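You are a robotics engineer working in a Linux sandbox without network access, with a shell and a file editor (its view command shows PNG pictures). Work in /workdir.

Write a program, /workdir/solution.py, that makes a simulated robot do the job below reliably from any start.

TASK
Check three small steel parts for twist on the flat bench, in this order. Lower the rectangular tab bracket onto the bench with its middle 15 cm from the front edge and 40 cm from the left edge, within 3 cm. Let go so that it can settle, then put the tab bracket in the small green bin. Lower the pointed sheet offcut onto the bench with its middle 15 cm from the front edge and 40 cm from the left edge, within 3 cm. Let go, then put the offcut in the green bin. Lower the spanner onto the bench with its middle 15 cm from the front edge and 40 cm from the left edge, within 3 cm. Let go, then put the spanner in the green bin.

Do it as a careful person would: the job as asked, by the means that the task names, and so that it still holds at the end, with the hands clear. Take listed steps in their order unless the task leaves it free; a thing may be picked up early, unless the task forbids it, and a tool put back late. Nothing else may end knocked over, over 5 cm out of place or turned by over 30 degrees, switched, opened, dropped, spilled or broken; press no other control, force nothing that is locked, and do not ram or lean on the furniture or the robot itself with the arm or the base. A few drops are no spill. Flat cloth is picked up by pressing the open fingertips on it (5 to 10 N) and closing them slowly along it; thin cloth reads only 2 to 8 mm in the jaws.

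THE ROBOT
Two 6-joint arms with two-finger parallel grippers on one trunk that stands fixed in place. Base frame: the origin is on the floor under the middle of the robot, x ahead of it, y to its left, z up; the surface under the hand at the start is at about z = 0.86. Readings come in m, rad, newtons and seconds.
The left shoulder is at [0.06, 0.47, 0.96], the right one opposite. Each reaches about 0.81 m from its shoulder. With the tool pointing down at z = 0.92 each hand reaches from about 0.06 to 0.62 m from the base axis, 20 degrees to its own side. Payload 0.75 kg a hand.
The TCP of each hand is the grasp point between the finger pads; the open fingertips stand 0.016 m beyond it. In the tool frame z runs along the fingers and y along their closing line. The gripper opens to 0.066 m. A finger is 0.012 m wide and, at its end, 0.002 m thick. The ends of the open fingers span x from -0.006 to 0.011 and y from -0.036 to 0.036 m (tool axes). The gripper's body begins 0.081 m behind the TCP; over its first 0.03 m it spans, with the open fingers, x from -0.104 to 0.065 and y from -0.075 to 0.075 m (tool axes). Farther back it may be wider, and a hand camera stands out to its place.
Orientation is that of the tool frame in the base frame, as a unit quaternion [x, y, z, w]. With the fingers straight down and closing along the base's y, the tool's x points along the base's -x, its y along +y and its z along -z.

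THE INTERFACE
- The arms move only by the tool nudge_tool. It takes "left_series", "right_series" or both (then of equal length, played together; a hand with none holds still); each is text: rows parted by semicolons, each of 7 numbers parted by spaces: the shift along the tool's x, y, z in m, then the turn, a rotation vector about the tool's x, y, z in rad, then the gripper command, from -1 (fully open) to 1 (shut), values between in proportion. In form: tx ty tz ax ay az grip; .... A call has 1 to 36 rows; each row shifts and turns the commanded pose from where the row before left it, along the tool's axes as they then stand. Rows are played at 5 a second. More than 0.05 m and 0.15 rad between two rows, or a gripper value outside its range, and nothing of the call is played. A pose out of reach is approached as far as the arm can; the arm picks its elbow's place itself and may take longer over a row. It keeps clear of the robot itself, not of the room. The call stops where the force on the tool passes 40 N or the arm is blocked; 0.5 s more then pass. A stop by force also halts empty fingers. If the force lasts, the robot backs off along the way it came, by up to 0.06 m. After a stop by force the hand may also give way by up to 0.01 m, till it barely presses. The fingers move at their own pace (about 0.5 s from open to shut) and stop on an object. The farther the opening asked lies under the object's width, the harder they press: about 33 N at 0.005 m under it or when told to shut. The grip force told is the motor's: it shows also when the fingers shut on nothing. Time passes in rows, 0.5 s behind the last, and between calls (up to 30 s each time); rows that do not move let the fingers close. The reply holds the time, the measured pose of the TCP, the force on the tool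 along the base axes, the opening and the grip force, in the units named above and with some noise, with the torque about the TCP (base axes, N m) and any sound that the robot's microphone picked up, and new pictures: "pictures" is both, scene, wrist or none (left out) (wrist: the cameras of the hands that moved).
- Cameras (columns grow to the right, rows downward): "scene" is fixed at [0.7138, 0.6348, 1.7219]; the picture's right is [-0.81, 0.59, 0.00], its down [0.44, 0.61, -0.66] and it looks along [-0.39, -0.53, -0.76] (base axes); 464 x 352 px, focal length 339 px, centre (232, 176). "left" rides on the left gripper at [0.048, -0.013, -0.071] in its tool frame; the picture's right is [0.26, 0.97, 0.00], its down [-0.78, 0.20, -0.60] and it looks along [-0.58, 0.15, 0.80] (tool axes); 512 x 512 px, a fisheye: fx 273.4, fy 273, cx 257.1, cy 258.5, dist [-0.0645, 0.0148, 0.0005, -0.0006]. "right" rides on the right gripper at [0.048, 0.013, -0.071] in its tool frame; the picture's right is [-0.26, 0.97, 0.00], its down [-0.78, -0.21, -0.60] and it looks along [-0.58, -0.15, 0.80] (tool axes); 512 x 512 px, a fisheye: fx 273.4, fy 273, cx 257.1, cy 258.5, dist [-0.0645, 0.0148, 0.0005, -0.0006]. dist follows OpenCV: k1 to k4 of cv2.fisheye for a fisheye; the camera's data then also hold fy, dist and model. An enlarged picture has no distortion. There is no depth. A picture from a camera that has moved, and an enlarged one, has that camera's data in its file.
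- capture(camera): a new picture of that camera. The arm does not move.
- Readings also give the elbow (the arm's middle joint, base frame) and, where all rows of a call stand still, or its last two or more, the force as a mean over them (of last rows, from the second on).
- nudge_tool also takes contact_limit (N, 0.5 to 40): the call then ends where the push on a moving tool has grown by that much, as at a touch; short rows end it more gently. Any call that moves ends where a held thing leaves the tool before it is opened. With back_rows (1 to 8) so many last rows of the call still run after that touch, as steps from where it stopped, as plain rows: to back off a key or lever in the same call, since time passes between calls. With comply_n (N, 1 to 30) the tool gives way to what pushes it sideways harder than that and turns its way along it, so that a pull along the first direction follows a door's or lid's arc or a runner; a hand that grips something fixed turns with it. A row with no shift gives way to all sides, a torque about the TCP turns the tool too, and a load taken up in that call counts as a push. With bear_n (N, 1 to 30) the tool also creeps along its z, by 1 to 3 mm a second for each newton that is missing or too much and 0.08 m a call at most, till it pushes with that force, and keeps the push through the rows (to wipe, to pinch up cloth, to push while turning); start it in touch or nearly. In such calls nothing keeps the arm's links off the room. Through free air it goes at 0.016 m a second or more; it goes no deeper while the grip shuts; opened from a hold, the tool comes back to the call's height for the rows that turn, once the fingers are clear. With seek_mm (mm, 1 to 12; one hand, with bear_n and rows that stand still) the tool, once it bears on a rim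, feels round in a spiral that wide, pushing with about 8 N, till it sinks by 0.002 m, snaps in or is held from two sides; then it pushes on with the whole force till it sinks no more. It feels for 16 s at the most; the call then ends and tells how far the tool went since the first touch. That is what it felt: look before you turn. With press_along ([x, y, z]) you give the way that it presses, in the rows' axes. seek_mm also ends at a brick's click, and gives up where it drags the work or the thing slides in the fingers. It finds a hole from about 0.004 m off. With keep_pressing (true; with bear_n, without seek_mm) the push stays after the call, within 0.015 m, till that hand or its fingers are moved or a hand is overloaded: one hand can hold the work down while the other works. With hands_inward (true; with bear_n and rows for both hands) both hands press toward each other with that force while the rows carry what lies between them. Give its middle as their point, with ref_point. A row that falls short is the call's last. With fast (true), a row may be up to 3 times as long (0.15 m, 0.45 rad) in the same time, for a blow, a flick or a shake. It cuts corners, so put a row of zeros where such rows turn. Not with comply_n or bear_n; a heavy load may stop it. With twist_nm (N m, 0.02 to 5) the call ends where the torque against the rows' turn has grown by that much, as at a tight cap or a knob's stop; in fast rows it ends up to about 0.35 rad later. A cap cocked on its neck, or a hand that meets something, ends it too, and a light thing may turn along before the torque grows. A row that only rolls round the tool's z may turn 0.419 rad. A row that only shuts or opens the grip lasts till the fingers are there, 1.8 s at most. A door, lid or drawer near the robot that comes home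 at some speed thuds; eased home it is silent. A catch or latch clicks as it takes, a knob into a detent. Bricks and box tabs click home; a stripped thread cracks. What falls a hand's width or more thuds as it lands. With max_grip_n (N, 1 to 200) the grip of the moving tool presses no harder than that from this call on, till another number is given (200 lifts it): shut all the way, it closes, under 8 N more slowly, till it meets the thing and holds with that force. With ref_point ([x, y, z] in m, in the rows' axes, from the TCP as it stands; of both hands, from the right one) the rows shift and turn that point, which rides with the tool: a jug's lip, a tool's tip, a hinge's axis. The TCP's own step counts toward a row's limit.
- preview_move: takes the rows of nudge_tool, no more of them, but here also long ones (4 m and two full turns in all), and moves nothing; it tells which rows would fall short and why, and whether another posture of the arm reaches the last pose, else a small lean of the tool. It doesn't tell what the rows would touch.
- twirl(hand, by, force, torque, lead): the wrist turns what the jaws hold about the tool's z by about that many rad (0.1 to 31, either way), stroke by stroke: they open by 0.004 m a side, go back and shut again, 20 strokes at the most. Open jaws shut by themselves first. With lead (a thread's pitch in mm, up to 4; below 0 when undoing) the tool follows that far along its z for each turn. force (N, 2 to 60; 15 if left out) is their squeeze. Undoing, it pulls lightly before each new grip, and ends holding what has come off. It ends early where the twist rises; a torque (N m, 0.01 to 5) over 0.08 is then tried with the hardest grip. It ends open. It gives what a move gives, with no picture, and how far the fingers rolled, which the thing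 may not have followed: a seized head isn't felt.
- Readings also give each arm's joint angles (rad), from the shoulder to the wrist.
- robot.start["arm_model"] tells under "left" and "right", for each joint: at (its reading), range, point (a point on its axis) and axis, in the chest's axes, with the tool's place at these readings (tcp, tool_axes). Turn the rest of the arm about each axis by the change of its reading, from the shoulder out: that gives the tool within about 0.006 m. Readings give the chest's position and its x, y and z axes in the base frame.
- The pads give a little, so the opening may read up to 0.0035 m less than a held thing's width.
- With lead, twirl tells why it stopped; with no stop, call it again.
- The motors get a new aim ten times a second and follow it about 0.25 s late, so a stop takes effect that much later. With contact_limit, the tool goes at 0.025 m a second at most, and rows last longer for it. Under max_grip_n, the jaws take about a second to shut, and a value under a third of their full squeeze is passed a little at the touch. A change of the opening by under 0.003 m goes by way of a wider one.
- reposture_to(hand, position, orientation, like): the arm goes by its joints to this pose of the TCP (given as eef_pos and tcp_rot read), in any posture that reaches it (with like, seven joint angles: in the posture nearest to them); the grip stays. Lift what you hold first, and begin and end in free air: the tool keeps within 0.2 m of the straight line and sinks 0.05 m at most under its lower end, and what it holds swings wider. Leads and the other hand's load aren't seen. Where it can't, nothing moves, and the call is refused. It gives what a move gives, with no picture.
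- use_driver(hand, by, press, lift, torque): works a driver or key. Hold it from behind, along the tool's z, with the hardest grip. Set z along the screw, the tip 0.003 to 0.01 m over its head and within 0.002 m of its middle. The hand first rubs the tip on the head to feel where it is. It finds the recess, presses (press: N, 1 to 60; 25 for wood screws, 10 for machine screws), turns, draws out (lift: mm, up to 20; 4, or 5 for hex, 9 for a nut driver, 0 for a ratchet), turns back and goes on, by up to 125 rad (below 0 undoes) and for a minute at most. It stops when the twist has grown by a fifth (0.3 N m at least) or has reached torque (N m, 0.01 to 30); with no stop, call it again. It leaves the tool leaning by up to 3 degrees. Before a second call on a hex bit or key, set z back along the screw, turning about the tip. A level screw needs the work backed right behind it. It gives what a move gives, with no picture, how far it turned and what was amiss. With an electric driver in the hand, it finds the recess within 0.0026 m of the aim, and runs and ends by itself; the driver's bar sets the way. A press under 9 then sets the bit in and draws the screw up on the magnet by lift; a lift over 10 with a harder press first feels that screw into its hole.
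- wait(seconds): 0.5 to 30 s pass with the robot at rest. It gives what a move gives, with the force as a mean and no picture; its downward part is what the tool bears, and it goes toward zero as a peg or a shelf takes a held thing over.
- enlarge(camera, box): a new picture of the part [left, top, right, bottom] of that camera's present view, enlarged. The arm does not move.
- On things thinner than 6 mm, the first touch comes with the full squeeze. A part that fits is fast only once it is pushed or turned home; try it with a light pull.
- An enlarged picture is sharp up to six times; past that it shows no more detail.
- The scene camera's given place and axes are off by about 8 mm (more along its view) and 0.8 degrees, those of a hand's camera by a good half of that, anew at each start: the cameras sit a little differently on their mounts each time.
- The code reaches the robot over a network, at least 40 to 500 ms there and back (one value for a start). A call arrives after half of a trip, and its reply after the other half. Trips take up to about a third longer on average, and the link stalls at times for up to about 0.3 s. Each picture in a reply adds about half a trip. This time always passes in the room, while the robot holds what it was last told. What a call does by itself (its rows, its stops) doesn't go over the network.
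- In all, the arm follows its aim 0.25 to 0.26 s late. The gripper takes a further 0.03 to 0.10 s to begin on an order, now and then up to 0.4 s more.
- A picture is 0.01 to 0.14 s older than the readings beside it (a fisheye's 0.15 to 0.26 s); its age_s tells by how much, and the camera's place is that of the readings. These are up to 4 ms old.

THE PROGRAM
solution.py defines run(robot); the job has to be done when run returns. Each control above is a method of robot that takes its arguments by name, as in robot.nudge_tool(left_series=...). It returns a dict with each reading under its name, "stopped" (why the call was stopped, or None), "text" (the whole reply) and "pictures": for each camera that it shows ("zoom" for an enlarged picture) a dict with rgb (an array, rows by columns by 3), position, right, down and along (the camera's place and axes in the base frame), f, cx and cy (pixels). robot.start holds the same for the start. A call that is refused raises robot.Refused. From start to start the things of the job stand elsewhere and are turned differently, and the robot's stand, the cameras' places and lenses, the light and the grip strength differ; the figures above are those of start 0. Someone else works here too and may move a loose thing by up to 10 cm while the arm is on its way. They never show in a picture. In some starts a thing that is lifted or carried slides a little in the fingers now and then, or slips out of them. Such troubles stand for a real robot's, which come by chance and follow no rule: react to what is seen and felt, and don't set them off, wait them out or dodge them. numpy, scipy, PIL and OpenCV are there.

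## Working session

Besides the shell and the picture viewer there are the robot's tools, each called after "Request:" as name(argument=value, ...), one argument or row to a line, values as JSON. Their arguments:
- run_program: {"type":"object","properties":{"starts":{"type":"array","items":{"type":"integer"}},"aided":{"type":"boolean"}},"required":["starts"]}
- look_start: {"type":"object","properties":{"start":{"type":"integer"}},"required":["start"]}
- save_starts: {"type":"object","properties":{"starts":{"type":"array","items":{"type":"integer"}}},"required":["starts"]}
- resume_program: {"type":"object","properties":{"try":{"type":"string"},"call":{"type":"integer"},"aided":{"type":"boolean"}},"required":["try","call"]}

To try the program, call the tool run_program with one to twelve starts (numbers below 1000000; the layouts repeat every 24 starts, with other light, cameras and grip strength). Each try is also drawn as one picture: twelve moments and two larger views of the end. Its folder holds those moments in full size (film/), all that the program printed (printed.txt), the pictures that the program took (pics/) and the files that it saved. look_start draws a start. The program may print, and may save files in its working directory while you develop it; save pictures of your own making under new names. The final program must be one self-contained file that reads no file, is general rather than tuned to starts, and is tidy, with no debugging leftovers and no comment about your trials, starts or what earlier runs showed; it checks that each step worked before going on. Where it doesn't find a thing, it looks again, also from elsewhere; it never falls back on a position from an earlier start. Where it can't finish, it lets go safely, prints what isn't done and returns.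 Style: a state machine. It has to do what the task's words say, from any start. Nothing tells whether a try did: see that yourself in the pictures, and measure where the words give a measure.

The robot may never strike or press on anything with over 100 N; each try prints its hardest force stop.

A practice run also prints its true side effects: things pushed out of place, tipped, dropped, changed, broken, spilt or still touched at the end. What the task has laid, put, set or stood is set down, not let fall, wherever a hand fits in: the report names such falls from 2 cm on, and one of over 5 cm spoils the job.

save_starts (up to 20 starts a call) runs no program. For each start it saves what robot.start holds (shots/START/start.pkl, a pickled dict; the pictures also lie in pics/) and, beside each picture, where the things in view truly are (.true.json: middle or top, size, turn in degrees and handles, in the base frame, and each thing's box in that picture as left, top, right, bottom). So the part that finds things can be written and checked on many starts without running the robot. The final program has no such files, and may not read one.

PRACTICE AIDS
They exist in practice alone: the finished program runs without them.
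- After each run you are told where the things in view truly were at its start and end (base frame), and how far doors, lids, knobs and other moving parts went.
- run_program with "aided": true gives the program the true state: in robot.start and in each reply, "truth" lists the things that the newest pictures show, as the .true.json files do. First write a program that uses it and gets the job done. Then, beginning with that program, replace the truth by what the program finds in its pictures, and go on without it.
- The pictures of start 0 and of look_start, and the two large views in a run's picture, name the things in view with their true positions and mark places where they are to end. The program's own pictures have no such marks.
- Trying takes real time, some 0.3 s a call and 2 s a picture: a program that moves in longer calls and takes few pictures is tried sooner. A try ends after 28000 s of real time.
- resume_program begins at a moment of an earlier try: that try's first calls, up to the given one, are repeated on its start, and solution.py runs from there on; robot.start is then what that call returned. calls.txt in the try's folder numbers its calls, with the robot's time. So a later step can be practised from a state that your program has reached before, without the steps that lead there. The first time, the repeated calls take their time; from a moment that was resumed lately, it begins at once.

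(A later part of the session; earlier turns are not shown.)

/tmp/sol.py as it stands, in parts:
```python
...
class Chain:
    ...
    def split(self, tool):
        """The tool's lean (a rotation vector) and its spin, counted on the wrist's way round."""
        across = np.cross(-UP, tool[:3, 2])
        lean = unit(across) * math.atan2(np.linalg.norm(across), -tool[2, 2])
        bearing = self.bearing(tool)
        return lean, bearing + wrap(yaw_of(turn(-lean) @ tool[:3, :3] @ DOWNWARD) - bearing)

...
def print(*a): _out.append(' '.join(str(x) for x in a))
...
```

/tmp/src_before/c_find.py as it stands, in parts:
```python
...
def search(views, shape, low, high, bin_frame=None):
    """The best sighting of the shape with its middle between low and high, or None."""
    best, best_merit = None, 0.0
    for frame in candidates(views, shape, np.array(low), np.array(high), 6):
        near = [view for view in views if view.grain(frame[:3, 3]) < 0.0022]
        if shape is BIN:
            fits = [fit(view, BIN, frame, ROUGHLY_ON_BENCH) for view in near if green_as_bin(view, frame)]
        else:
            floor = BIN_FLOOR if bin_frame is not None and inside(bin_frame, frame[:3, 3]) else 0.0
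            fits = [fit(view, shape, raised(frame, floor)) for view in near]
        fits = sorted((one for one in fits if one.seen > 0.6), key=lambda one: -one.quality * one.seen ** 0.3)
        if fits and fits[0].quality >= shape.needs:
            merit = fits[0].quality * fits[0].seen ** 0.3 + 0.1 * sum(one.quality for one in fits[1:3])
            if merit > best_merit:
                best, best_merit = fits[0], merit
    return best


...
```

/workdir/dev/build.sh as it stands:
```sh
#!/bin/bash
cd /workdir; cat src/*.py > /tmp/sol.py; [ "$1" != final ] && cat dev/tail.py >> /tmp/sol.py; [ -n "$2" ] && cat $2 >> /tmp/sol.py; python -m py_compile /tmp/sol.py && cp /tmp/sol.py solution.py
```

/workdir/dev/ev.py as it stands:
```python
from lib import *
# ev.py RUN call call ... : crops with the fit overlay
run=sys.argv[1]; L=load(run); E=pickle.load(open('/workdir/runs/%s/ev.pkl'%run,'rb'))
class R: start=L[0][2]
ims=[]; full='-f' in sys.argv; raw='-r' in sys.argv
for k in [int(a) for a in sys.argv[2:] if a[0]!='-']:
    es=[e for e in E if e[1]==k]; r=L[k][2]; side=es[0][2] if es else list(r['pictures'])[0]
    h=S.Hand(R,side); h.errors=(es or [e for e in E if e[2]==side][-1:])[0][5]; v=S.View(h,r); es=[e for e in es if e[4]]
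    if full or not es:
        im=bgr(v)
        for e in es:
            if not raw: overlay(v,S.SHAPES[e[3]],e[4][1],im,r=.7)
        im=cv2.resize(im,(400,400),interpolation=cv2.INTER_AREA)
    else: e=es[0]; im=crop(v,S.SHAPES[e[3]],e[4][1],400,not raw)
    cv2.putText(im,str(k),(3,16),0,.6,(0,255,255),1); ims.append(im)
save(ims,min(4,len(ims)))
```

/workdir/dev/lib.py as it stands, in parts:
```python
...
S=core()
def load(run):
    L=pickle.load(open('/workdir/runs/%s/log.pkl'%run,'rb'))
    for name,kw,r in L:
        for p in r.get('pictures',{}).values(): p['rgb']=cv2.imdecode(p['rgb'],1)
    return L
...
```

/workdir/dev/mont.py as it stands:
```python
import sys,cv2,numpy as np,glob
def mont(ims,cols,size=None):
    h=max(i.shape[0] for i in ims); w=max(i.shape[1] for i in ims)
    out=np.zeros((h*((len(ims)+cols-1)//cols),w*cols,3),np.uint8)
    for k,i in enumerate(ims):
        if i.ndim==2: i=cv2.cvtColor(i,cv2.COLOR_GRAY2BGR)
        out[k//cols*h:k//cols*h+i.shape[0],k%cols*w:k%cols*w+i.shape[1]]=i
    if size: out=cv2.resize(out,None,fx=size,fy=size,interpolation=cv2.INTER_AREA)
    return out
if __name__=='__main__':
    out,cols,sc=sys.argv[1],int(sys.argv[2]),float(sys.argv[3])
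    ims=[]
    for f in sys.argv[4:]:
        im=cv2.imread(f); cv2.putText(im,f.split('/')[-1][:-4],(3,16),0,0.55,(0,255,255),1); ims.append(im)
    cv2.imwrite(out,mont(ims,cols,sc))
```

```bash
cd /workdir && for d in runs/016_*; do echo "== $d $(wc -l < $d/calls.txt)"; grep -E "INJECT|plan (left|right)|is in the bin|not done|could not|not found|try_again|put_back" $d/trace.txt | sed -E 's/ +plan (.)[a-z]+ ([a-z]+) cost ([0-9.]+).*/\1:\2/; s/the (.)[a-z]+ is in the bin/IN/; s/ +INJECT .(.*). ([0-9.]+) (.*)/ DROP \1 \3/' | tr '\n' ' ' | cut -c1-700; echo; done; diff <(sed -n '/def judge/,/def choose/p' runs/016_start26/solution.py) <(sed -n '/def judge/,/def choose/p' src/f_job.py)
```

```text
== runs/016_start26 271
l:check  DROP 'bracket', 'check') 0.55  -0.067  0.045] l:check l:bin [72] put_back bracket l l:bin IN l:check l:bin  DROP 'offcut', 'bin' [-0.002 -0.019  0.089] r:bin r:bin IN l:check l:bin  DROP 'spanner', 'bin') 0.97  -0.011  0.111] l:bin [268] try_again spanner l l:bin IN 

== runs/016_start27 259
l:check l:bin  DROP 'bracket', 'bin') 0.36 [-0.045  0.096] l:bin IN l:check l:bin [116] try_again offcut l l:bin [129] try_again offcut l l:bin  DROP 'offcut', 'bin') 0.57 [-0.017  0.092] l:bin IN l:check  DROP 'spanner', 'check') 0.14 [-0.149  0.044] l:check l:bin IN 

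== runs/016_start29 270
l:check l:bin  DROP 'bracket', 'bin' [-0.006 -0.014  0.093] r:bin r:bin IN l:check l:bin  DROP 'offcut', 'bin') 0.58  -0.035  0.089] l:bin l:bin l:bin l:bin r:bin l:bin l:bin IN l:check  DROP 'spanner', 'check') 0.55 [0.37 0.039] l:check l:bin IN 

== runs/016_start31 248
l:check l:bin  DROP 'bracket', 'bin') 0.51  -0.037  0.092] r:bin l:bin l:bin [74] try_again bracket l l:bin l:bin [93] put_back bracket l r:bin r:bin [127] try_again bracket r r:bin [140] try_again bracket r l:bin the bracket could not be taken where it is due l:check the offcut was not found l:check [164] try_again spanner l l:check l:check  DROP 'spanner', 'check') 0.14  -0.034  0.042] l:check l:bin IN not done: the bracket is not in the bin not done: the offcut was not laid on the check spot not done: the offcut is not in the bin 

== runs/016_start32 202
l:check  DROP 'bracket', 'check') 0.29 [-0.307  0.045] l:check l:bin IN l:check l:bin  DROP 'offcut', 'bin') 0.81 [-0.039  0.04  ] l:bin IN l:check l:bin  DROP 'spanner', 'bin') 0.83 [-0.035  0.018  ] the spanner was not found not done: the spanner is not in the bin 

== runs/016_start33 294
l:check l:bin  DROP 'bracket', 'bin') 0.80 [-0.017 -0.06  ] r:bin r:bin IN l:check l:bin  DROP 'offcut', 'bin' [-0.048 -0.069  0.086] r:bin r:bin [165] try_again offcut r r:bin the offcut was not found l:check  DROP 'spanner', 'check' [-0.159 -0.5    0.034] l:check l:relay r:bin IN not done: the offcut is not in the bin 

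== runs/016_start35 228
l:check l:bin  DROP 'bracket', 'bin') 0.83  -0.041  0.092] r:bin l:bin l:bin IN l:check  DROP 'offcut', 'check') 0.79  -0.11   0.038] l:check l:bin IN l:check l:bin  DROP 'spanner', 'bin') 0.94  -0.005  0.085] r:bin r:bin IN 

== runs/016_start36 250
l:check  DROP 'bracket', 'check') 0.10 [-0.235  0.042] l:check l:bin IN l:check l:bin  DROP 'offcut', 'bin') 0.59 [-0.012  0.086] l:bin IN l:check l:bin  DROP 'spanner', 'bin') 0.36 [-0.065  0.142  ] l:bin IN 

3,5c3,4
<         return self.tick_off if self.binned() and not self.fell else self.choose
< 
<     def tick_off(self):
---
>         if self.name not in self.checked or not inside(self.bin.frame, self.part.frame[:3, 3]):
>             return self.choose
```

```bash
cd /workdir && printf 'def run(robot):\n    robot.wait(seconds=0.5)\n' > solution.py; tail -2 runs/016_start35/calls.txt; awk '/INJECT/{f=1} f' runs/016_start35/trace.txt | grep -E "^\[|INJECT|plan|search|is in" | cut -c1-130 | sed -n '1,30p'
```

```text
227 464.7 s nudge_tool
228 469.9 s nudge_tool
    INJECT ('bracket', 'bin') 0.83 [ 0.053 -0.041  0.092]
[51] recover bracket l
[52] lost bracket l
[53] find bracket l
[53] look_around bracket l
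    search bracket 1 [ 0.2959 -0.0284] 25 q0.82 s1.00 0
[54] choose bracket l
    search bin 6 [ 0.3058 -0.038 ] -83 q1.00 s0.75 0
    search bracket 6 [ 0.3127 -0.03  ] 24 q0.97 s1.00 0
    plan right bin cost 0.46 grip (0.006, 0, 0.002) lean 0 open 0.054 goal [ 0.298 -0.049] 20 cpu 10.2
[61] choose bracket r
    plan left bin cost 0.57 grip (0.006, 0, 0.002) lean 0 open 0.054 goal [ 0.296 -0.024] -158 cpu 0.8
[62] approach bracket l
    search bracket 1 [ 0.2964 -0.028 ] 24 q0.82 s1.00 0
[63] choose bracket l
    plan left bin cost 0.56 grip (0.006, 0, 0.002) lean 7 open 0.054 goal [ 0.309 -0.006] -158 cpu 0.7
[63] approach bracket l
    search bracket 1 [ 0.2969 -0.0282] 24 q0.80 s1.00 0
[64] grasp bracket l
[74] lift bracket l
[76] carry_over bracket l
[78] aim_at_bin bracket l
    search bin 1 [ 0.2873 -0.0294] -82 q0.98 s0.75 0
[78] plan_anew bracket l
[78] lift bracket l
[78] carry_over bracket l
[80] aim_at_bin bracket l
[83] set_down bracket l
[95] verify bracket l
    search bracket 1 [ 0.2827 -0.0517] 8 q0.81 s1.00 0
```

Request:
resume_program(
  try="016_start35",
  call=227,
  aided=true,
)

```text
start 35: the program ran to its end; ended at 466 s after 1 calls; force stops 0; side effects: spanner was dropped, not set down; spanner was let fall 7 cm into its place; picture: runs/022_start35/film.png
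truly, at the start (base frame, m): steel tab bracket middle [0.257, 0.341, 0.871], turned -90.0 degrees; steel work bench middle [0.6, -0.6, 0.43], turned -90.0 degrees; small green bin middle [0.305, -0.032, 0.89], turned 96.0 degrees; steel offcut middle [0.297, 0.203, 0.866], turned -90.0 degrees; spanner middle [0.322, 0.348, 0.864], turned -90.0 degrees; steel cross member middle [0.644, 0.51, 0.879], turned -2.0 degrees
truly, at the end (base frame, m): steel tab bracket middle [0.292, -0.05, 0.876], turned 9.0 degrees; steel work bench middle [0.6, -0.6, 0.43], turned -90.0 degrees; small green bin middle [0.296, -0.028, 0.89], turned 98.0 degrees; steel offcut middle [0.278, 0.012, 0.871], turned 68.0 degrees; spanner middle [0.297, -0.027, 0.87], turned -112.0 degrees; steel cross member middle [0.544, -0.165, 0.879], turned -88.0 degrees; steel cross member middle [0.644, 0.51, 0.879], turned -2.0 degrees
truly, parts that move: red jig clamp arm turns from -3 (shut) to 91 (open) degrees: 88 at the start, 88 to 88 on the way, 88 at the end
```

```bash
cd /workdir && for s in 35 26; do echo == $s; awk "/INJECT \('spanner'/{f=1} f" runs/016_start$s/trace.txt | cut -c1-150 | grep -v "^    fit" | head -40; done;  sed -n '/def judge/,/def approach/p;/def lost/,/def recover/p' runs/016_start26/solution.py
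```

```text
== 35
    INJECT ('spanner', 'bin') 0.94 [ 0.012 -0.005  0.085]
a move was cut short: inj
[220] recover spanner l
    in hand q0.15 s0.67 0.0 23.6 [-0.   0.5  0.2  0.1  0.1 -0.4] h 86
[221] lost spanner l
the spanner slipped out of the fingers
[222] find spanner l
[222] look_around spanner l
    search spanner 1 None
    search spanner 2 None
    search spanner 3 [ 0.2874 -0.0286] -113 q0.68 s0.83 0
[225] choose spanner l
    plan right bin cost 1.33 grip (-0.011, 0, 0.003) lean 0 open 0.020 goal [ 0.288 -0.029] -113 cpu 0.2
[226] approach spanner r
    search spanner 1 [ 0.2975 -0.0492] -114 q0.62 s0.67 0
[227] choose spanner r
    plan right bin cost 2.46 grip (-0.011, 0, 0.003) lean 13 open 0.036 goal [ 0.288 -0.029] -113 cpu 0.7
the spanner is in the bin
== 26
    INJECT ('spanner', 'bin') 0.97 [ 0.006 -0.011  0.111]
a move was cut short: inj
[251] recover spanner l
    in hand q0.32 s0.33 0.0 26.1 [ 0.  -0.7  0.2  2.9  0.1  1.2] h 115
[252] lost spanner l
the spanner slipped out of the fingers
[253] find spanner l
[253] look_around spanner l
    search spanner 1 None
    search spanner 2 [ 0.4446 -0.0345] 133 q0.67 s1.00 0
[255] choose spanner l
    plan left bin cost 1.35 grip (0.004, 0, 0.003) lean 18 open 0.024 goal [ 0.436 -0.051] 130 cpu 0.1
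[255] approach spanner l
    search spanner 1 None
[256] look_around spanner l
    search spanner 1 None
    search spanner 2 [ 0.4446 -0.0344] 133 q0.62 s1.00 0
[259] grasp spanner l
    lower None 3 calls [-0.  -0.   0.1  0.2 -0.6  0.8] F [-12.5, 17.4, 0.6]
    touch True 3 calls [-0.8 -0.7 -0.1  1.8 -2.8 -7.5] tip 11.8 F [4.3, -5.3, 7.9]
[268] try_again spanner l
[270] choose spanner l
    plan left bin cost 2.04 grip (0.004, 0, 0.003) lean 18 open 0.024 goal [ 0.436 -0.051] 130 cpu 0.3
the spanner is in the bin
    def judge(self):
        """Decides what is left to do with the part where it was just seen."""
        return self.tick_off if self.binned() and not self.fell else self.choose

    def tick_off(self):
        sighting = self.on_bench.pop(self.name)
        self.in_bin[self.name] = replace(sighting, frame=inverse(self.bin.frame) @ sighting.frame)
        print(f"the {self.name} is in the bin")
        return self.next_part

    def choose(self):
        self.picks += 1
        plans = [self.make_plan(hand, holds) for hand in self.hands.values()
                 for holds in [self.holds_for(hand)] if holds]
        self.plan = min(filter(None, plans), key=lambda plan: plan.cost, default=None)
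        if self.plan is None or self.picks > MOST_PICKS:
            return self.tick_off if self.binned() else self.give_up
        if self.binned() and (self.plan.cost > GOOD_PLAN or len(self.failures) > 1):
            return self.tick_off
        if self.plan.hand is not self.hand:
            self.use(self.plan.hand)
            views = [] if self.hand.calibrated else self.survey()
            if views and self.see_near("bin", views, self.bin.place):
                self.see_near(self.name, views, self.part.place)
                return self.choose
        return self.approach

    def approach(self):
    def lost(self):
        print(f"the {self.name} slipped out of the fingers")
        self.fell = True
        self.let_go(flat_pose(*(self.hand.tool @ self.held)[:2, 3], 0))
        return self.find

    def recover(self):
```

```bash
cd /workdir && for n in spanner bracket offcut bin; do echo $n; grep -h "search $n" runs/017_*/trace.txt runs/021_*/trace.txt | grep -v None | sed -E 's/.*search [a-z]+ ([0-9]+) .* q([0-9.]+) s([0-9.]+).*/\3:\2(\1)/' | sort | tr '\n' ' ' | cut -c1-1500; echo; done; grep -B2 "search spanner.*None" runs/017_start{1,4,23}/trace.txt runs/021_*/trace.txt | grep -E "^runs\S+-\[" | sed -E 's/.*\] ([a-z_]+).*/\1/' | sort | uniq -c
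```

```text
spanner
0.67:0.59(6) 0.67:0.60(6) 0.67:0.68(2) 0.67:0.73(6) 0.67:0.82(7) 0.67:0.89(1) 0.67:0.91(6) 0.83:0.81(7) 1.00:0.59(3) 1.00:0.64(1) 1.00:0.65(1) 1.00:0.68(2) 1.00:0.69(1) 1.00:0.72(1) 1.00:0.72(1) 1.00:0.73(1) 1.00:0.75(1) 1.00:0.75(1) 1.00:0.75(1) 1.00:0.75(7) 1.00:0.76(1) 1.00:0.76(1) 1.00:0.77(1) 1.00:0.78(1) 1.00:0.78(1) 1.00:0.78(1) 1.00:0.78(1) 1.00:0.78(1) 1.00:0.79(1) 1.00:0.79(1) 1.00:0.79(1) 1.00:0.80(1) 1.00:0.80(1) 1.00:0.81(1) 1.00:0.81(1) 1.00:0.81(1) 1.00:0.81(1) 1.00:0.81(1) 1.00:0.81(1) 1.00:0.81(1) 1.00:0.81(1) 1.00:0.81(7) 1.00:0.82(1) 1.00:0.82(1) 1.00:0.82(1) 1.00:0.82(1) 1.00:0.82(1) 1.00:0.83(1) 1.00:0.83(1) 1.00:0.83(1) 1.00:0.83(1) 1.00:0.83(7) 1.00:0.84(1) 1.00:0.84(1) 1.00:0.84(1) 1.00:0.84(1) 1.00:0.85(1) 1.00:0.86(1) 1.00:0.86(1) 1.00:0.86(1) 1.00:0.86(1) 1.00:0.86(1) 1.00:0.86(1) 1.00:0.87(1) 1.00:0.87(1) 1.00:0.87(7) 1.00:0.88(1) 1.00:0.88(1) 1.00:0.88(1) 1.00:0.89(1) 1.00:0.89(1) 1.00:0.89(1) 1.00:0.90(1) 1.00:0.90(1) 1.00:0.90(1) 1.00:0.90(1) 1.00:0.90(1) 1.00:0.90(1) 1.00:0.91(1) 1.00:0.91(1) 1.00:0.93(1) 1.00:0.93(1) 1.00:0.95(1) 1.00:0.95(1) 1.00:0.95(1) 1.00:0.97(1) 1.00:0.97(1) 1.00:0.98(1) 

bracket
1.00:0.72(1) 1.00:0.74(1) 1.00:0.79(1) 1.00:0.80(1) 1.00:0.82(1) 1.00:0.90(7) 1.00:0.94(1) 1.00:0.95(1) 1.00:0.95(1) 1.00:0.96(6) 1.00:0.97(1) 1.00:0.97(7) 1.00:0.98(1) 1.00:0.98(7) 1.00:0.99(1) 1.00:0.99(1) 1.00:0.99(1) 1.00:0.99(1) 1.00:0.99(7) 1.00:1.00(1) 1.00:1.00(1) 1.00:1.00(1) 1.00:1.00(1) 1.00:1.00(7) 1.00:1.00(7) 

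offcut
0.67:0.77(1) 0.67:0.77(1) 0.67:0.97(1) 1.00:0.85(1) 1.00:0.88(1) 1.00:0.96(7) 1.00:0.97(7) 1.00:0.98(1) 1.00:0.99(1) 1.00:1.00(1) 1.00:1.00(1) 1.00:1.00(1) 1.00:1.00(1) 1.00:1.00(1) 1.00:1.00(1) 1.00:1.00(1) 1.00:1.00(1) 1.00:1.00(1) 1.00:1.00(1) 1.00:1.00(1) 1.00:1.00(7) 1.00:1.00(7) 1.00:1.00(7) 1.00:1.00(7) 1.00:1.00(7) 

bin
0.75:0.97(3) 0.75:0.98(7) 0.75:0.99(1) 0.75:1.00(6) 1.00:0.94(7) 1.00:0.96(7) 1.00:0.98(7) 1.00:0.99(7) 1.00:1.00(6) 1.00:1.00(6) 1.00:1.00(7) 

      3 carry_over
      2 look_around
      2 verify_in_bin
```

```bash
cd /workdir && grep -B3 "search offcut.*q0.77 s0.67" runs/017_*/trace.txt | cut -c1-140; sed -i 's/        if fits and fits\[0\].quality >= shape.needs:/        if fits and fits[0].quality >= shape.needs + 0.15 * (1 - fits[0].seen):/' src/c_find.py && grep -n "0.15 \* (1 - fits" src/c_find.py && dev/build.sh dev
```

```text
runs/017_start23/trace.txt-    in hand q0.78 s0.67 0.0014 29.8 [ 0.2 -0.1 -0.3  3.1 -1.  -1.3] h 9
runs/017_start23/trace.txt-[211] verify_in_bin offcut l
runs/017_start23/trace.txt-    fit bin q0.89 s0.75 [-0.   0.   0.1 -0.3 -0.2  1.1]
runs/017_start23/trace.txt:    search offcut 1 [ 0.4107 -0.1251] 6 q0.77 s0.67 0
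--
runs/017_start9/trace.txt-    in hand q0.78 s1.00 0.0124 30.6 [ 0.   3.8 -0.2 -0.9  0.7  0.5] h 85
runs/017_start9/trace.txt-[48] carry_over spanner l
runs/017_start9/trace.txt-    in hand q0.66 s1.00 0.0124 30.0 [ 0.   3.4 -0.4 -1.4  1.2  0.5] h 94
runs/017_start9/trace.txt:    search offcut 1 [0.2339 0.1816] -116 q0.77 s0.67 0
230:        if fits and fits[0].quality >= shape.needs + 0.15 * (1 - fits[0].seen):
```

Request:
run_program(
  starts=[96,100,105,113,119,114,97,103,106,109,116,99],
)

```text
start 96: the program ran to its end; ended at 646 s after 295 calls; force stops 0; side effects: none; picture: runs/023_start96/film.png
truly, at the start (base frame, m): steel tab bracket middle [0.365, 0.232, 0.871], turned -90.0 degrees; steel work bench middle [0.65, -0.6, 0.43], turned -90.0 degrees; small green bin middle [0.449, -0.111, 0.89], turned -169.0 degrees; steel offcut middle [0.352, 0.123, 0.866], turned -90.0 degrees; spanner middle [0.396, 0.441, 0.864], turned -90.0 degrees
truly, at the end (base frame, m): steel tab bracket middle [0.394, -0.113, 0.876], turned 10.0 degrees; steel work bench middle [0.65, -0.6, 0.43], turned -90.0 degrees; small green bin middle [0.386, -0.135, 0.89], turned -169.0 degrees; steel offcut middle [0.356, -0.175, 0.871], turned -169.0 degrees; spanner middle [0.387, -0.136, 0.87], turned 160.0 degrees
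truly, parts that move: part sensor plunger slides from 0 (shut) to 6 (open) mm: -0 at the start, -0 to -0 on the way, -0 at the end
 {'grasp': 9, 'plan_anew': 1, 'find': 1, 'look_around': 3}

start 100: the program ran to its end; ended at 545 s after 262 calls; force stops 0; side effects: none; picture: runs/023_start100/film.png
truly, at the start (base frame, m): steel tab bracket middle [0.343, 0.25, 0.871], turned -90.0 degrees; steel work bench middle [0.65, -0.6, 0.43], turned -90.0 degrees; small green bin middle [0.391, -0.095, 0.89], turned 71.0 degrees; steel offcut middle [0.355, 0.148, 0.866], turned -90.0 degrees; spanner middle [0.467, 0.387, 0.864], turned -90.0 degrees; steel cross member middle [0.711, 0.51, 0.879], turned -2.0 degrees
truly, at the end (base frame, m): steel tab bracket middle [0.409, -0.066, 0.876], turned 162.0 degrees; steel work bench middle [0.65, -0.6, 0.43], turned -90.0 degrees; small green bin middle [0.388, -0.096, 0.89], turned 72.0 degrees; steel offcut middle [0.398, -0.143, 0.871], turned -124.0 degrees; spanner middle [0.389, -0.095, 0.869], turned -139.0 degrees
truly, parts that move: part sensor plunger slides from 0 (shut) to 6 (open) mm: -0 at the start, -0 to -0 on the way, -0 at the end
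 {'grasp': 8, 'look_around': 5}

start 105: the program ran to its end; ended at 409 s after 221 calls; force stops 0; side effects: none; picture: runs/023_start105/film.png
truly, at the start (base frame, m): steel tab bracket middle [0.295, 0.3, 0.871], turned -90.0 degrees; steel work bench middle [0.6, -0.6, 0.43], turned -90.0 degrees; small green bin middle [0.361, -0.097, 0.89], turned 23.0 degrees; steel offcut middle [0.41, 0.071, 0.866], turned -90.0 degrees; spanner middle [0.295, 0.468, 0.864], turned -90.0 degrees; part sensor plunger middle [0.578, -0.55, 0.905], slid to -0.0 (shut 0.0, open 0.006)
truly, at the end (base frame, m): steel tab bracket middle [0.34, -0.099, 0.876], turned -67.0 degrees; steel work bench middle [0.6, -0.6, 0.43], turned -90.0 degrees; small green bin middle [0.359, -0.098, 0.89], turned 24.0 degrees; steel offcut middle [0.35, -0.102, 0.873], turned -158.0 degrees; spanner middle [0.361, -0.099, 0.872], turned 173.0 degrees; part sensor plunger middle [0.578, -0.55, 0.905], slid to -0.0 (shut 0.0, open 0.006)
truly, parts that move: part sensor plunger slides from 0 (shut) to 6 (open) mm: -0 at the start, -0 to -0 on the way, -0 at the end; red jig clamp arm turns from -3 (shut) to 91 (open) degrees: 88 at the start, 88 to 88 on the way, 88 at the end
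 {'grasp': 7, 'look_around': 1}

start 113: the program ran to its end; ended at 572 s after 287 calls; force stops 0; side effects: none; picture: runs/023_start113/film.png
truly, at the start (base frame, m): steel tab bracket middle [0.353, 0.371, 0.871], turned -90.0 degrees; steel work bench middle [0.65, -0.6, 0.43], turned -90.0 degrees; small green bin middle [0.485, -0.074, 0.89], turned -88.0 degrees; steel offcut middle [0.343, 0.178, 0.866], turned -90.0 degrees; spanner middle [0.501, 0.385, 0.864], turned -90.0 degrees
truly, at the end (base frame, m): steel tab bracket middle [0.505, -0.087, 0.876], turned -88.0 degrees; steel work bench middle [0.65, -0.6, 0.43], turned -90.0 degrees; small green bin middle [0.485, -0.073, 0.89], turned -88.0 degrees; steel offcut middle [0.449, -0.036, 0.871], turned 89.0 degrees; spanner middle [0.487, -0.072, 0.87], turned -119.0 degrees; part sensor plunger middle [0.628, -0.55, 0.905], slid to -0.0 (shut 0.0, open 0.006)
truly, parts that move: part sensor plunger slides from 0 (shut) to 6 (open) mm: -0 at the start, -0 to -0 on the way, -0 at the end; red jig clamp arm turns from -3 (shut) to 91 (open) degrees: 88 at the start, 88 to 88 on the way, 88 at the end
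 {'grasp': 9, 'look_around': 1}

start 119: the program ran to its end; ended at 553 s after 291 calls; force stops 0; side effects: none; picture: runs/023_start119/film.png
truly, at the start (base frame, m): steel tab bracket middle [0.258, 0.394, 0.871], turned -90.0 degrees; steel work bench middle [0.6, -0.6, 0.43], turned -90.0 degrees; small green bin middle [0.404, -0.134, 0.89], turned 110.0 degrees; steel offcut middle [0.276, 0.22, 0.866], turned -90.0 degrees; spanner middle [0.51, 0.428, 0.864], turned -90.0 degrees
truly, at the end (base frame, m): steel tab bracket middle [0.384, -0.132, 0.876], turned 109.0 degrees; steel work bench middle [0.6, -0.6, 0.43], turned -90.0 degrees; small green bin middle [0.402, -0.138, 0.89], turned 110.0 degrees; steel offcut middle [0.436, -0.173, 0.871], turned -90.0 degrees; spanner middle [0.401, -0.139, 0.87], turned 79.0 degrees
truly, parts that move: part sensor plunger slides from 0 (shut) to 6 (open) mm: -0 at the start, -0 to -0 on the way, -0 at the end; red jig clamp arm turns from -3 (shut) to 91 (open) degrees: 88 at the start, 88 to 88 on the way, 88 at the end
 {'grasp': 10, 'try_again': 1, 'look_around': 2}

start 114: the program ran to its end; ended at 495 s after 212 calls; force stops 0; side effects: spanner was dropped, not set down; spanner was let fall 8 cm into its place; picture: runs/023_start114/film.png
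truly, at the start (base frame, m): steel tab bracket middle [0.312, 0.322, 0.871], turned -90.0 degrees; steel work bench middle [0.6, -0.6, 0.43], turned -90.0 degrees; small green bin middle [0.318, -0.138, 0.89], turned 114.0 degrees; steel offcut middle [0.397, 0.105, 0.866], turned -90.0 degrees; spanner middle [0.482, 0.38, 0.864], turned -90.0 degrees
truly, at the end (base frame, m): steel tab bracket middle [0.297, -0.116, 0.876], turned 24.0 degrees; steel work bench middle [0.6, -0.6, 0.43], turned -90.0 degrees; small green bin middle [0.318, -0.138, 0.89], turned 114.0 degrees; steel offcut middle [0.341, -0.162, 0.871], turned 10.0 degrees; spanner middle [0.305, -0.122, 0.924], turned -165.0 degrees; part sensor plunger middle [0.578, -0.55, 0.905], slid to -0.0 (shut 0.0, open 0.006)
truly, parts that move: part sensor plunger slides from 0 (shut) to 6 (open) mm: -0 at the start, -0 to -0 on the way, -0 at the end; red jig clamp arm turns from -3 (shut) to 91 (open) degrees: 88 at the start, 88 to 88 on the way, 88 at the end
a move was cut short: stopped in row 10 (left hand): the hel; the spanner slipped out of the fingers; a move was cut short: stopped in row 28 (left hand): the hel; the spanner slipped out of the fingers; the spanner was not found; not done: the spanner is not in the bin {'grasp': 7, 'lost': 2, 'recover': 2, 'find': 2, 'look_around': 4}

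start 97: the program ran to its end; ended at 353 s after 178 calls; force stops 0; side effects: none; picture: runs/023_start97/film.png
truly, at the start (base frame, m): steel tab bracket middle [0.337, 0.334, 0.871], turned -90.0 degrees; steel work bench middle [0.65, -0.6, 0.43], turned -90.0 degrees; small green bin middle [0.417, -0.07, 0.89], turned -86.0 degrees; steel offcut middle [0.348, 0.11, 0.866], turned -90.0 degrees; spanner middle [0.303, 0.484, 0.864], turned -90.0 degrees
truly, at the end (base frame, m): steel tab bracket middle [0.43, -0.094, 0.876], turned -174.0 degrees; steel work bench middle [0.65, -0.6, 0.43], turned -90.0 degrees; small green bin middle [0.415, -0.069, 0.89], turned -85.0 degrees; steel offcut middle [0.435, -0.065, 0.873], turned -87.0 degrees; spanner middle [0.414, -0.068, 0.873], turned -54.0 degrees
truly, parts that move: part sensor plunger slides from 0 (shut) to 6 (open) mm: -0 at the start, -0 to -0 on the way, -0 at the end
 {'grasp': 6, 'look_around': 2}

start 103: the program ran to its end; ended at 421 s after 198 calls; force stops 0; side effects: none; picture: runs/023_start103/film.png
truly, at the start (base frame, m): steel tab bracket middle [0.46, 0.327, 0.871], turned -90.0 degrees; steel work bench middle [0.65, -0.6, 0.43], turned -90.0 degrees; small green bin middle [0.396, -0.085, 0.89], turned 91.0 degrees; steel offcut middle [0.422, 0.068, 0.866], turned -90.0 degrees; spanner middle [0.442, 0.495, 0.864], turned -90.0 degrees; steel cross member middle [0.71, 0.51, 0.879], turned -2.0 degrees
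truly, at the end (base frame, m): steel tab bracket middle [0.404, -0.102, 0.876], turned -177.0 degrees; steel work bench middle [0.65, -0.6, 0.43], turned -90.0 degrees; small green bin middle [0.394, -0.082, 0.89], turned 93.0 degrees; steel offcut middle [0.413, -0.079, 0.873], turned -88.0 degrees; spanner middle [0.396, -0.084, 0.873], turned 123.0 degrees; part sensor plunger middle [0.628, -0.55, 0.905], slid to -0.0 (shut 0.0, open 0.006)
truly, parts that move: part sensor plunger slides from 0 (shut) to 6 (open) mm: -0 at the start, -0 to -0 on the way, -0 at the end
 {'grasp': 6, 'look_around': 3}

start 106: the program ran to its end; ended at 370 s after 183 calls; force stops 0; side effects: none; picture: runs/023_start106/film.png
truly, at the start (base frame, m): steel tab bracket middle [0.295, 0.26, 0.871], turned -90.0 degrees; steel work bench middle [0.6, -0.6, 0.43], turned -90.0 degrees; small green bin middle [0.345, -0.114, 0.89], turned 117.0 degrees; steel offcut middle [0.374, 0.071, 0.866], turned -90.0 degrees; spanner middle [0.302, 0.5, 0.864], turned -90.0 degrees
truly, at the end (base frame, m): steel tab bracket middle [0.343, -0.077, 0.876], turned -152.0 degrees; steel work bench middle [0.6, -0.6, 0.43], turned -90.0 degrees; small green bin middle [0.348, -0.11, 0.89], turned 119.0 degrees; steel offcut middle [0.365, -0.157, 0.871], turned -124.0 degrees; spanner middle [0.348, -0.111, 0.871], turned 88.0 degrees
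truly, parts that move: part sensor plunger slides from 0 (shut) to 6 (open) mm: -0 at the start, -0 to -0 on the way, -0 at the end
 {'grasp': 6}

start 109: the program ran to its end; ended at 435 s after 192 calls; force stops 0; side effects: none; picture: runs/023_start109/film.png
truly, at the start (base frame, m): steel tab bracket middle [0.318, 0.275, 0.871], turned -90.0 degrees; steel work bench middle [0.65, -0.6, 0.43], turned -90.0 degrees; small green bin middle [0.413, -0.072, 0.89], turned -12.0 degrees; steel offcut middle [0.35, 0.122, 0.866], turned -90.0 degrees; spanner middle [0.361, 0.29, 0.864], turned -90.0 degrees
truly, at the end (base frame, m): steel tab bracket middle [0.402, -0.1, 0.876], turned 168.0 degrees; steel work bench middle [0.65, -0.6, 0.43], turned -90.0 degrees; small green bin middle [0.414, -0.073, 0.89], turned -12.0 degrees; steel offcut middle [0.419, -0.057, 0.871], turned -12.0 degrees; spanner middle [0.414, -0.071, 0.87], turned -43.0 degrees
truly, parts that move: part sensor plunger slides from 0 (shut) to 6 (open) mm: -0 at the start, -0 to -0 on the way, -0 at the end
 {'grasp': 6, 'look_around': 4}

start 116: the program ran to its end; ended at 379 s after 190 calls; force stops 0; side effects: none; picture: runs/023_start116/film.png
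truly, at the start (base frame, m): steel tab bracket middle [0.434, 0.293, 0.871], turned -90.0 degrees; steel work bench middle [0.65, -0.6, 0.43], turned -90.0 degrees; small green bin middle [0.419, -0.064, 0.89], turned 84.0 degrees; steel offcut middle [0.467, 0.122, 0.866], turned -90.0 degrees; spanner middle [0.377, 0.523, 0.864], turned -90.0 degrees
truly, at the end (base frame, m): steel tab bracket middle [0.432, -0.049, 0.876], turned -7.0 degrees; steel work bench middle [0.65, -0.6, 0.43], turned -90.0 degrees; small green bin middle [0.418, -0.06, 0.89], turned 85.0 degrees; steel offcut middle [0.435, -0.058, 0.873], turned -99.0 degrees; spanner middle [0.417, -0.059, 0.873], turned -64.0 degrees
truly, parts that move: part sensor plunger slides from 0 (shut) to 6 (open) mm: -0 at the start, -0 to -0 on the way, -0 at the end
 {'grasp': 6, 'look_around': 2}

start 99: the program ran to its end; ended at 351 s after 179 calls; force stops 0; side effects: none; picture: runs/023_start99/film.png
truly, at the start (base frame, m): steel tab bracket middle [0.413, 0.293, 0.871], turned -90.0 degrees; steel work bench middle [0.7, -0.6, 0.43], turned -90.0 degrees; small green bin middle [0.433, -0.058, 0.89], turned -25.0 degrees; steel offcut middle [0.403, 0.123, 0.866], turned -90.0 degrees; spanner middle [0.481, 0.442, 0.864], turned -90.0 degrees
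truly, at the end (base frame, m): steel tab bracket middle [0.414, -0.047, 0.876], turned 153.0 degrees; steel work bench middle [0.7, -0.6, 0.43], turned -90.0 degrees; small green bin middle [0.434, -0.058, 0.89], turned -25.0 degrees; steel offcut middle [0.434, -0.076, 0.873], turned -8.0 degrees; spanner middle [0.434, -0.057, 0.872], turned -55.0 degrees
 {'grasp': 6, 'look_around': 1}
```

```bash
cd /workdir && awk '/choose spanner/{f=1} f' runs/023_start114/trace.txt | cut -c1-170 | grep -v "^    fit" | head -70; cd dev; python - <<'E'
import pickle,numpy as np
L=pickle.load(open('../runs/023_start114/log.pkl','rb'))
for c,(n,kw,r) in enumerate(L):
    if r.get('stopped'):
        for k in range(c-2,c+1):
            n,kw,r=L[k]; print(k,len(kw['left_series'].split(';')),r['time'],r['left_eef_pos'],r['left_gripper_width'],r['left_grip_force'],r['left_contact_force'],r.get('heard'))
E
```

```text
[129] choose spanner l
    plan left check cost 0.02 grip (0.004, 0, 0.003) lean 0 open 0.036 goal [0.388 0.206] -90 cpu 0.1
[129] approach spanner l
    search spanner 1 [0.4773 0.379 ] -91 q0.78 s1.00 0
[130] grasp spanner l
    lower None 3 calls [-0.  -0.1  0.3 -0.5 -0.9  1.4] F [3.2, -0.5, 6.0]
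    touch True 4 calls [ -0.   -0.2  -0.    1.3  -0.3 -11.6] tip -1.2 F [6.2, -1.3, 10.0]
[141] lift spanner l
    in hand q0.79 s0.83 0.0129 20.3 [ 0.  -0.2  0.2  0.8 -0.   0.2] h 40
[143] carry_over spanner l
    in hand q0.85 s0.83 0.0129 20.8 [ 0.  -1.1  0.3  1.7 -0.6  0.4] h 39
[144] set_down spanner l
    lower None 3 calls [ 0.1 -0.2 -0.   0.8  0.5  2. ] F [2.8, -1.5, 6.1]
    touch True 5 calls [ -0.   -0.1  -0.1   0.2  -1.1 -15.4] tip -0.2 F [4.2, -3.1, 9.5]
    in hand q0.83 s0.83 0.0129 21.0 [ 0.  -2.   0.4  2.4 -0.2  0.4] h -0
[156] verify_on_bench spanner l
    search spanner 1 [0.3899 0.2056] -90 q0.92 s1.00 0
the spanner has settled 2 mm from the check spot
[157] choose spanner l
    plan left bin cost 1.63 grip (0.004, 0, 0.003) lean 18 open 0.036 goal [ 0.314 -0.14 ] 144 cpu 0.2
[157] approach spanner l
    search spanner 1 [0.3894 0.206 ] -90 q0.89 s1.00 0
[158] grasp spanner l
    lower None 3 calls [ 1.   0.9  0.2 -2.4  3.1 -4. ] F [-12.9, 13.4, 0.8]
    touch True 4 calls [-0.7 -0.9 -0.1  3.2 -4.  -7.6] tip 0.5 F [2.9, -3.8, 9.9]
[169] lift spanner l
a move was cut short: stopped in row 10 (left hand): the held thing left the tool; the commanded pose is now the measured one
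[170] recover spanner l
    in hand q0.12 s0.83 0.0 16.0 [ 0.  0.  0. -0.  0. -0.] h 73
[170] lost spanner l
the spanner slipped out of the fingers
[172] find spanner l
[172] look_around spanner l
    search spanner 1 [0.3836 0.2055] -80 q0.86 s1.00 0
[173] choose spanner l
    plan left bin cost 1.63 grip (0.004, 0, 0.003) lean 18 open 0.036 goal [ 0.314 -0.14 ] 144 cpu 0.2
[173] approach spanner l
    search spanner 1 [0.3831 0.2058] -80 q0.87 s1.00 0
[174] grasp spanner l
    lower None 3 calls [ 0.2  0.2  0.  -0.4  0.  -0. ] F [1.4, -1.6, 6.6]
    touch True 4 calls [  0.2  -0.2   0.    0.1  -0.1 -10.6] tip 0.4 F [-0.2, -1.2, 10.5]
[185] lift spanner l
    in hand q0.89 s1.00 0.0129 20.8 [-0.   0.   0.2 -0.3 -1.  -0.6] h 87
[187] carry_over spanner l
    in hand q0.95 s1.00 0.0129 20.7 [-0.  -0.7  0.4  1.5  1.1 -0.7] h 114
[189] aim_at_bin spanner l
    search bin 1 None
[189] look_around spanner l
    search bin 1 [ 0.3112 -0.1402] 114 q0.89 s0.75 0
a move was cut short: stopped in row 28 (left hand): the held thing left the tool; the commanded pose is now the measured one
[192] recover spanner l
    in hand q0.13 s0.83 0.0 16.0 [-0.  -0.7  0.4  1.5  1.1 -0.7] h 149
[193] lost spanner l
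the spanner slipped out of the fingers
[194] find spanner l
[194] look_around spanner l
    search spanner 1 None
    search spanner 2 None
    search spanner 3 None
[197] look_everywhere spanner l
    search spanner 7 None
    cal 644 [ 1.1  0.2 -0.2 -3.   1.2  0.4 -0.2  0.2  0.2 -0.6  0.2 -1.2]
    search spanner 6 None
the spanner was not found
not done: the spanner is not in the bin
168 3 342.8 [0.3916, 0.1918, 0.8755] 0.0355 0.0 [3.6, -4.7, 9.5] None
169 3 344.4 [0.3909, 0.1916, 0.8755] 0.0129 21.4 [-0.3, 0.6, 8.2] None
170 10 347.4 [0.3889, 0.1908, 0.9473] 0.0 16.0 [3.1, -2.8, 1.5] None
190 30 394.8 [0.2801, -0.0688, 1.0145] 0.0129 21.1 [3.0, -5.6, -4.4] None
191 36 404.1 [0.2913, -0.0886, 1.0258] 0.0129 21.1 [2.5, -3.7, 2.5] None
192 36 410.2 [0.2979, -0.1048, 1.0272] 0.0 16.9 [3.9, -10.4, 4.9] None
```

```bash
cd /workdir/dev && cat > slide.py <<'E'
from lib import *
import re
from scipy.spatial.transform import Rotation as Ro
for d in sorted(sum([glob.glob('../runs/%s_*'%a) for a in sys.argv[1:]],[])):
    L=pickle.load(open(d+'/log.pkl','rb')); prev={}; out=[]; held=0
    for c,(n,kw,r) in enumerate(L):
        side='left' if 'left_series' in kw else 'right' if 'right_series' in kw else None
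        if not side: continue
        g=float(kw[side+'_series'].split()[-1]); w=r[side+'_gripper_width']
        if g<1 or w<.0006: prev={}; continue
        held+=r['time']-L[c-1][2]['time']
        R=Ro.from_quat(r[side+'_tcp_rot']).as_matrix(); p=np.array(r[side+'_eef_pos'])
        T=[(np.linalg.norm(t['centre']-p),t) for t in r.get('truth') or [] if any(k in t['name'] for k in S.PARTS) and 'goal' not in t['name']]
        if not T: continue
        t=min(T,key=lambda x:x[0])[1]; z=(t['centre'][2]-p[2])*1e3; 
        if prev and prev['n']==t['name'] and abs(z-prev['z'])>2.6: out.append('%d %s dz%.0f tilt%.0f'%(c,t['name'].split()[-1][:3],z-prev['z'],np.degrees(np.arccos(np.clip(R[:,2]@prev['a'],-1,1)))))
        prev=dict(n=t['name'],z=z,a=R[:,2])
    print(d.split('/')[-1],'held %.0fs'%held,out)
E
python slide.py 014 015 017 | cut -c1-220
```

```text
014_start0 held 200s []
014_start10 held 172s ['104 off dz7 tilt23', '158 spa dz5 tilt16']
014_start11 held 127s ['46 bra dz-4 tilt7']
014_start13 held 154s ['49 bra dz8 tilt22', '167 spa dz-6 tilt20']
014_start14 held 126s []
014_start15 held 183s ['161 spa dz4 tilt14']
014_start17 held 231s ['170 off dz-3 tilt9', '172 off dz3 tilt8']
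014_start4 held 200s ['48 bra dz10 tilt33', '50 bra dz-5 tilt20', '51 bra dz-8 tilt3', '52 bra dz13 tilt1', '53 bra dz3 tilt15', '54 bra dz-4 tilt6', '168 spa dz3 tilt13', '257 spa dz6 tilt25']
014_start6 held 134s []
014_start7 held 169s ['48 bra dz3 tilt38', '49 bra dz-3 tilt17', '107 off dz6 tilt38']
014_start8 held 134s ['54 bra dz3 tilt32', '112 off dz6 tilt10']
014_start9 held 152s ['21 bra dz-5 tilt1']
015_start16 held 142s ['47 bra dz9 tilt23', '105 off dz6 tilt11', '159 spa dz3 tilt16']
015_start18 held 195s ['50 bra dz-4 tilt20', '109 off dz3 tilt26', '169 spa dz-6 tilt32']
015_start19 held 140s ['48 bra dz4 tilt21', '106 off dz5 tilt9']
015_start20 held 159s ['51 bra dz5 tilt20', '111 off dz-5 tilt26', '120 bra dz4 tilt1', '170 spa dz-3 tilt22']
015_start21 held 186s ['109 off dz5 tilt9']
015_start22 held 136s ['110 off dz-3 tilt16', '118 bra dz9 tilt0']
015_start23 held 195s ['22 bra dz-4 tilt0', '143 off dz-3 tilt47']
015_start25 held 198s ['49 bra dz5 tilt39', '111 off dz8 tilt37', '167 spa dz4 tilt36']
015_start30 held 142s ['49 bra dz-3 tilt4']
015_start34 held 170s ['106 off dz6 tilt24', '136 spa dz-3 tilt1', '161 spa dz4 tilt41']
015_start4 held 202s ['49 bra dz-6 tilt42', '108 off dz-4 tilt24', '109 off dz4 tilt4', '110 off dz-14 tilt1', '111 off dz15 tilt28', '117 bra dz12 tilt1', '118 bra dz10 tilt1', '119 bra dz7 tilt1', '216 bra dz4 tilt0', 
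015_start41 held 219s ['85 bra dz-4 tilt3', '87 bra dz7 tilt6', '149 off dz6 tilt10']
017_start1 held 194s ['101 bra dz7 tilt37', '161 off dz8 tilt12']
017_start23 held 226s ['21 spa dz-3 tilt2', '195 off dz-4 tilt49']
017_start4 held 231s ['105 bra dz-5 tilt43', '107 bra dz-7 tilt1', '108 bra dz13 tilt0', '109 bra dz-5 tilt21', '166 off dz6 tilt13', '172 bra dz11 tilt1']
017_start9 held 198s []
```

```bash
cd /workdir && grep -h -A3 "\] aim_at_bin" runs/023_*/trace.txt runs/017_*/trace.txt | grep -B3 "look_around" | cut -c1-110; echo; grep -h -B3 "\] look_around" runs/023_*/trace.txt | grep -E "^\[" | grep -v look_around | awk '{print $2,$3}' | sort | uniq -c; grep -A2 "189\] aim_at_bin" runs/023_start114/trace.txt; cd dev; python ev.py 023_start114 189 190 -f
```

```text
[109] aim_at_bin offcut l
    fit bin q1.00 s0.25 [ 0.  -0.   0.   0.4  0.3  0.8]
    search bin 1 None
[109] look_around offcut l
--
[189] aim_at_bin spanner l
    fit bin q0.69 s0.75 [-0.1 -0.   0.2  1.2 -1.3  3. ]
    search bin 1 None
[189] look_around spanner l
--
[93] aim_at_bin bracket r
    fit bin q0.16 s0.75 [ 0.  -0.  -1.9  2.9  3.  -1.1]
    search bin 1 None
[93] look_around bracket r
--
[283] aim_at_bin spanner r
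    fit bin q0.62 s0.50 [-0.  -0.  -0.6  2.7  4.2  0.8]
    search bin 1 None
[283] look_around spanner r
--
[105] aim_at_bin bracket l
    fit bin q0.96 s0.25 [ 0.   0.  -0.2 -0.5 -1.   1.1]
    search bin 1 None
[105] look_around bracket l

      1 aim_at_bin bracket
      1 aim_at_bin offcut
      1 aim_at_bin spanner
      2 approach bracket
      1 approach offcut
      3 approach spanner
      2 find spanner
      2 lost spanner
      3 verify_in_bin bracket
      6 verify_in_bin offcut
      6 verify_in_bin spanner
      1 verify_on_bench offcut
[189] aim_at_bin spanner l
    fit bin q0.69 s0.75 [-0.1 -0.   0.2  1.2 -1.3  3. ]
    search bin 1 None
```

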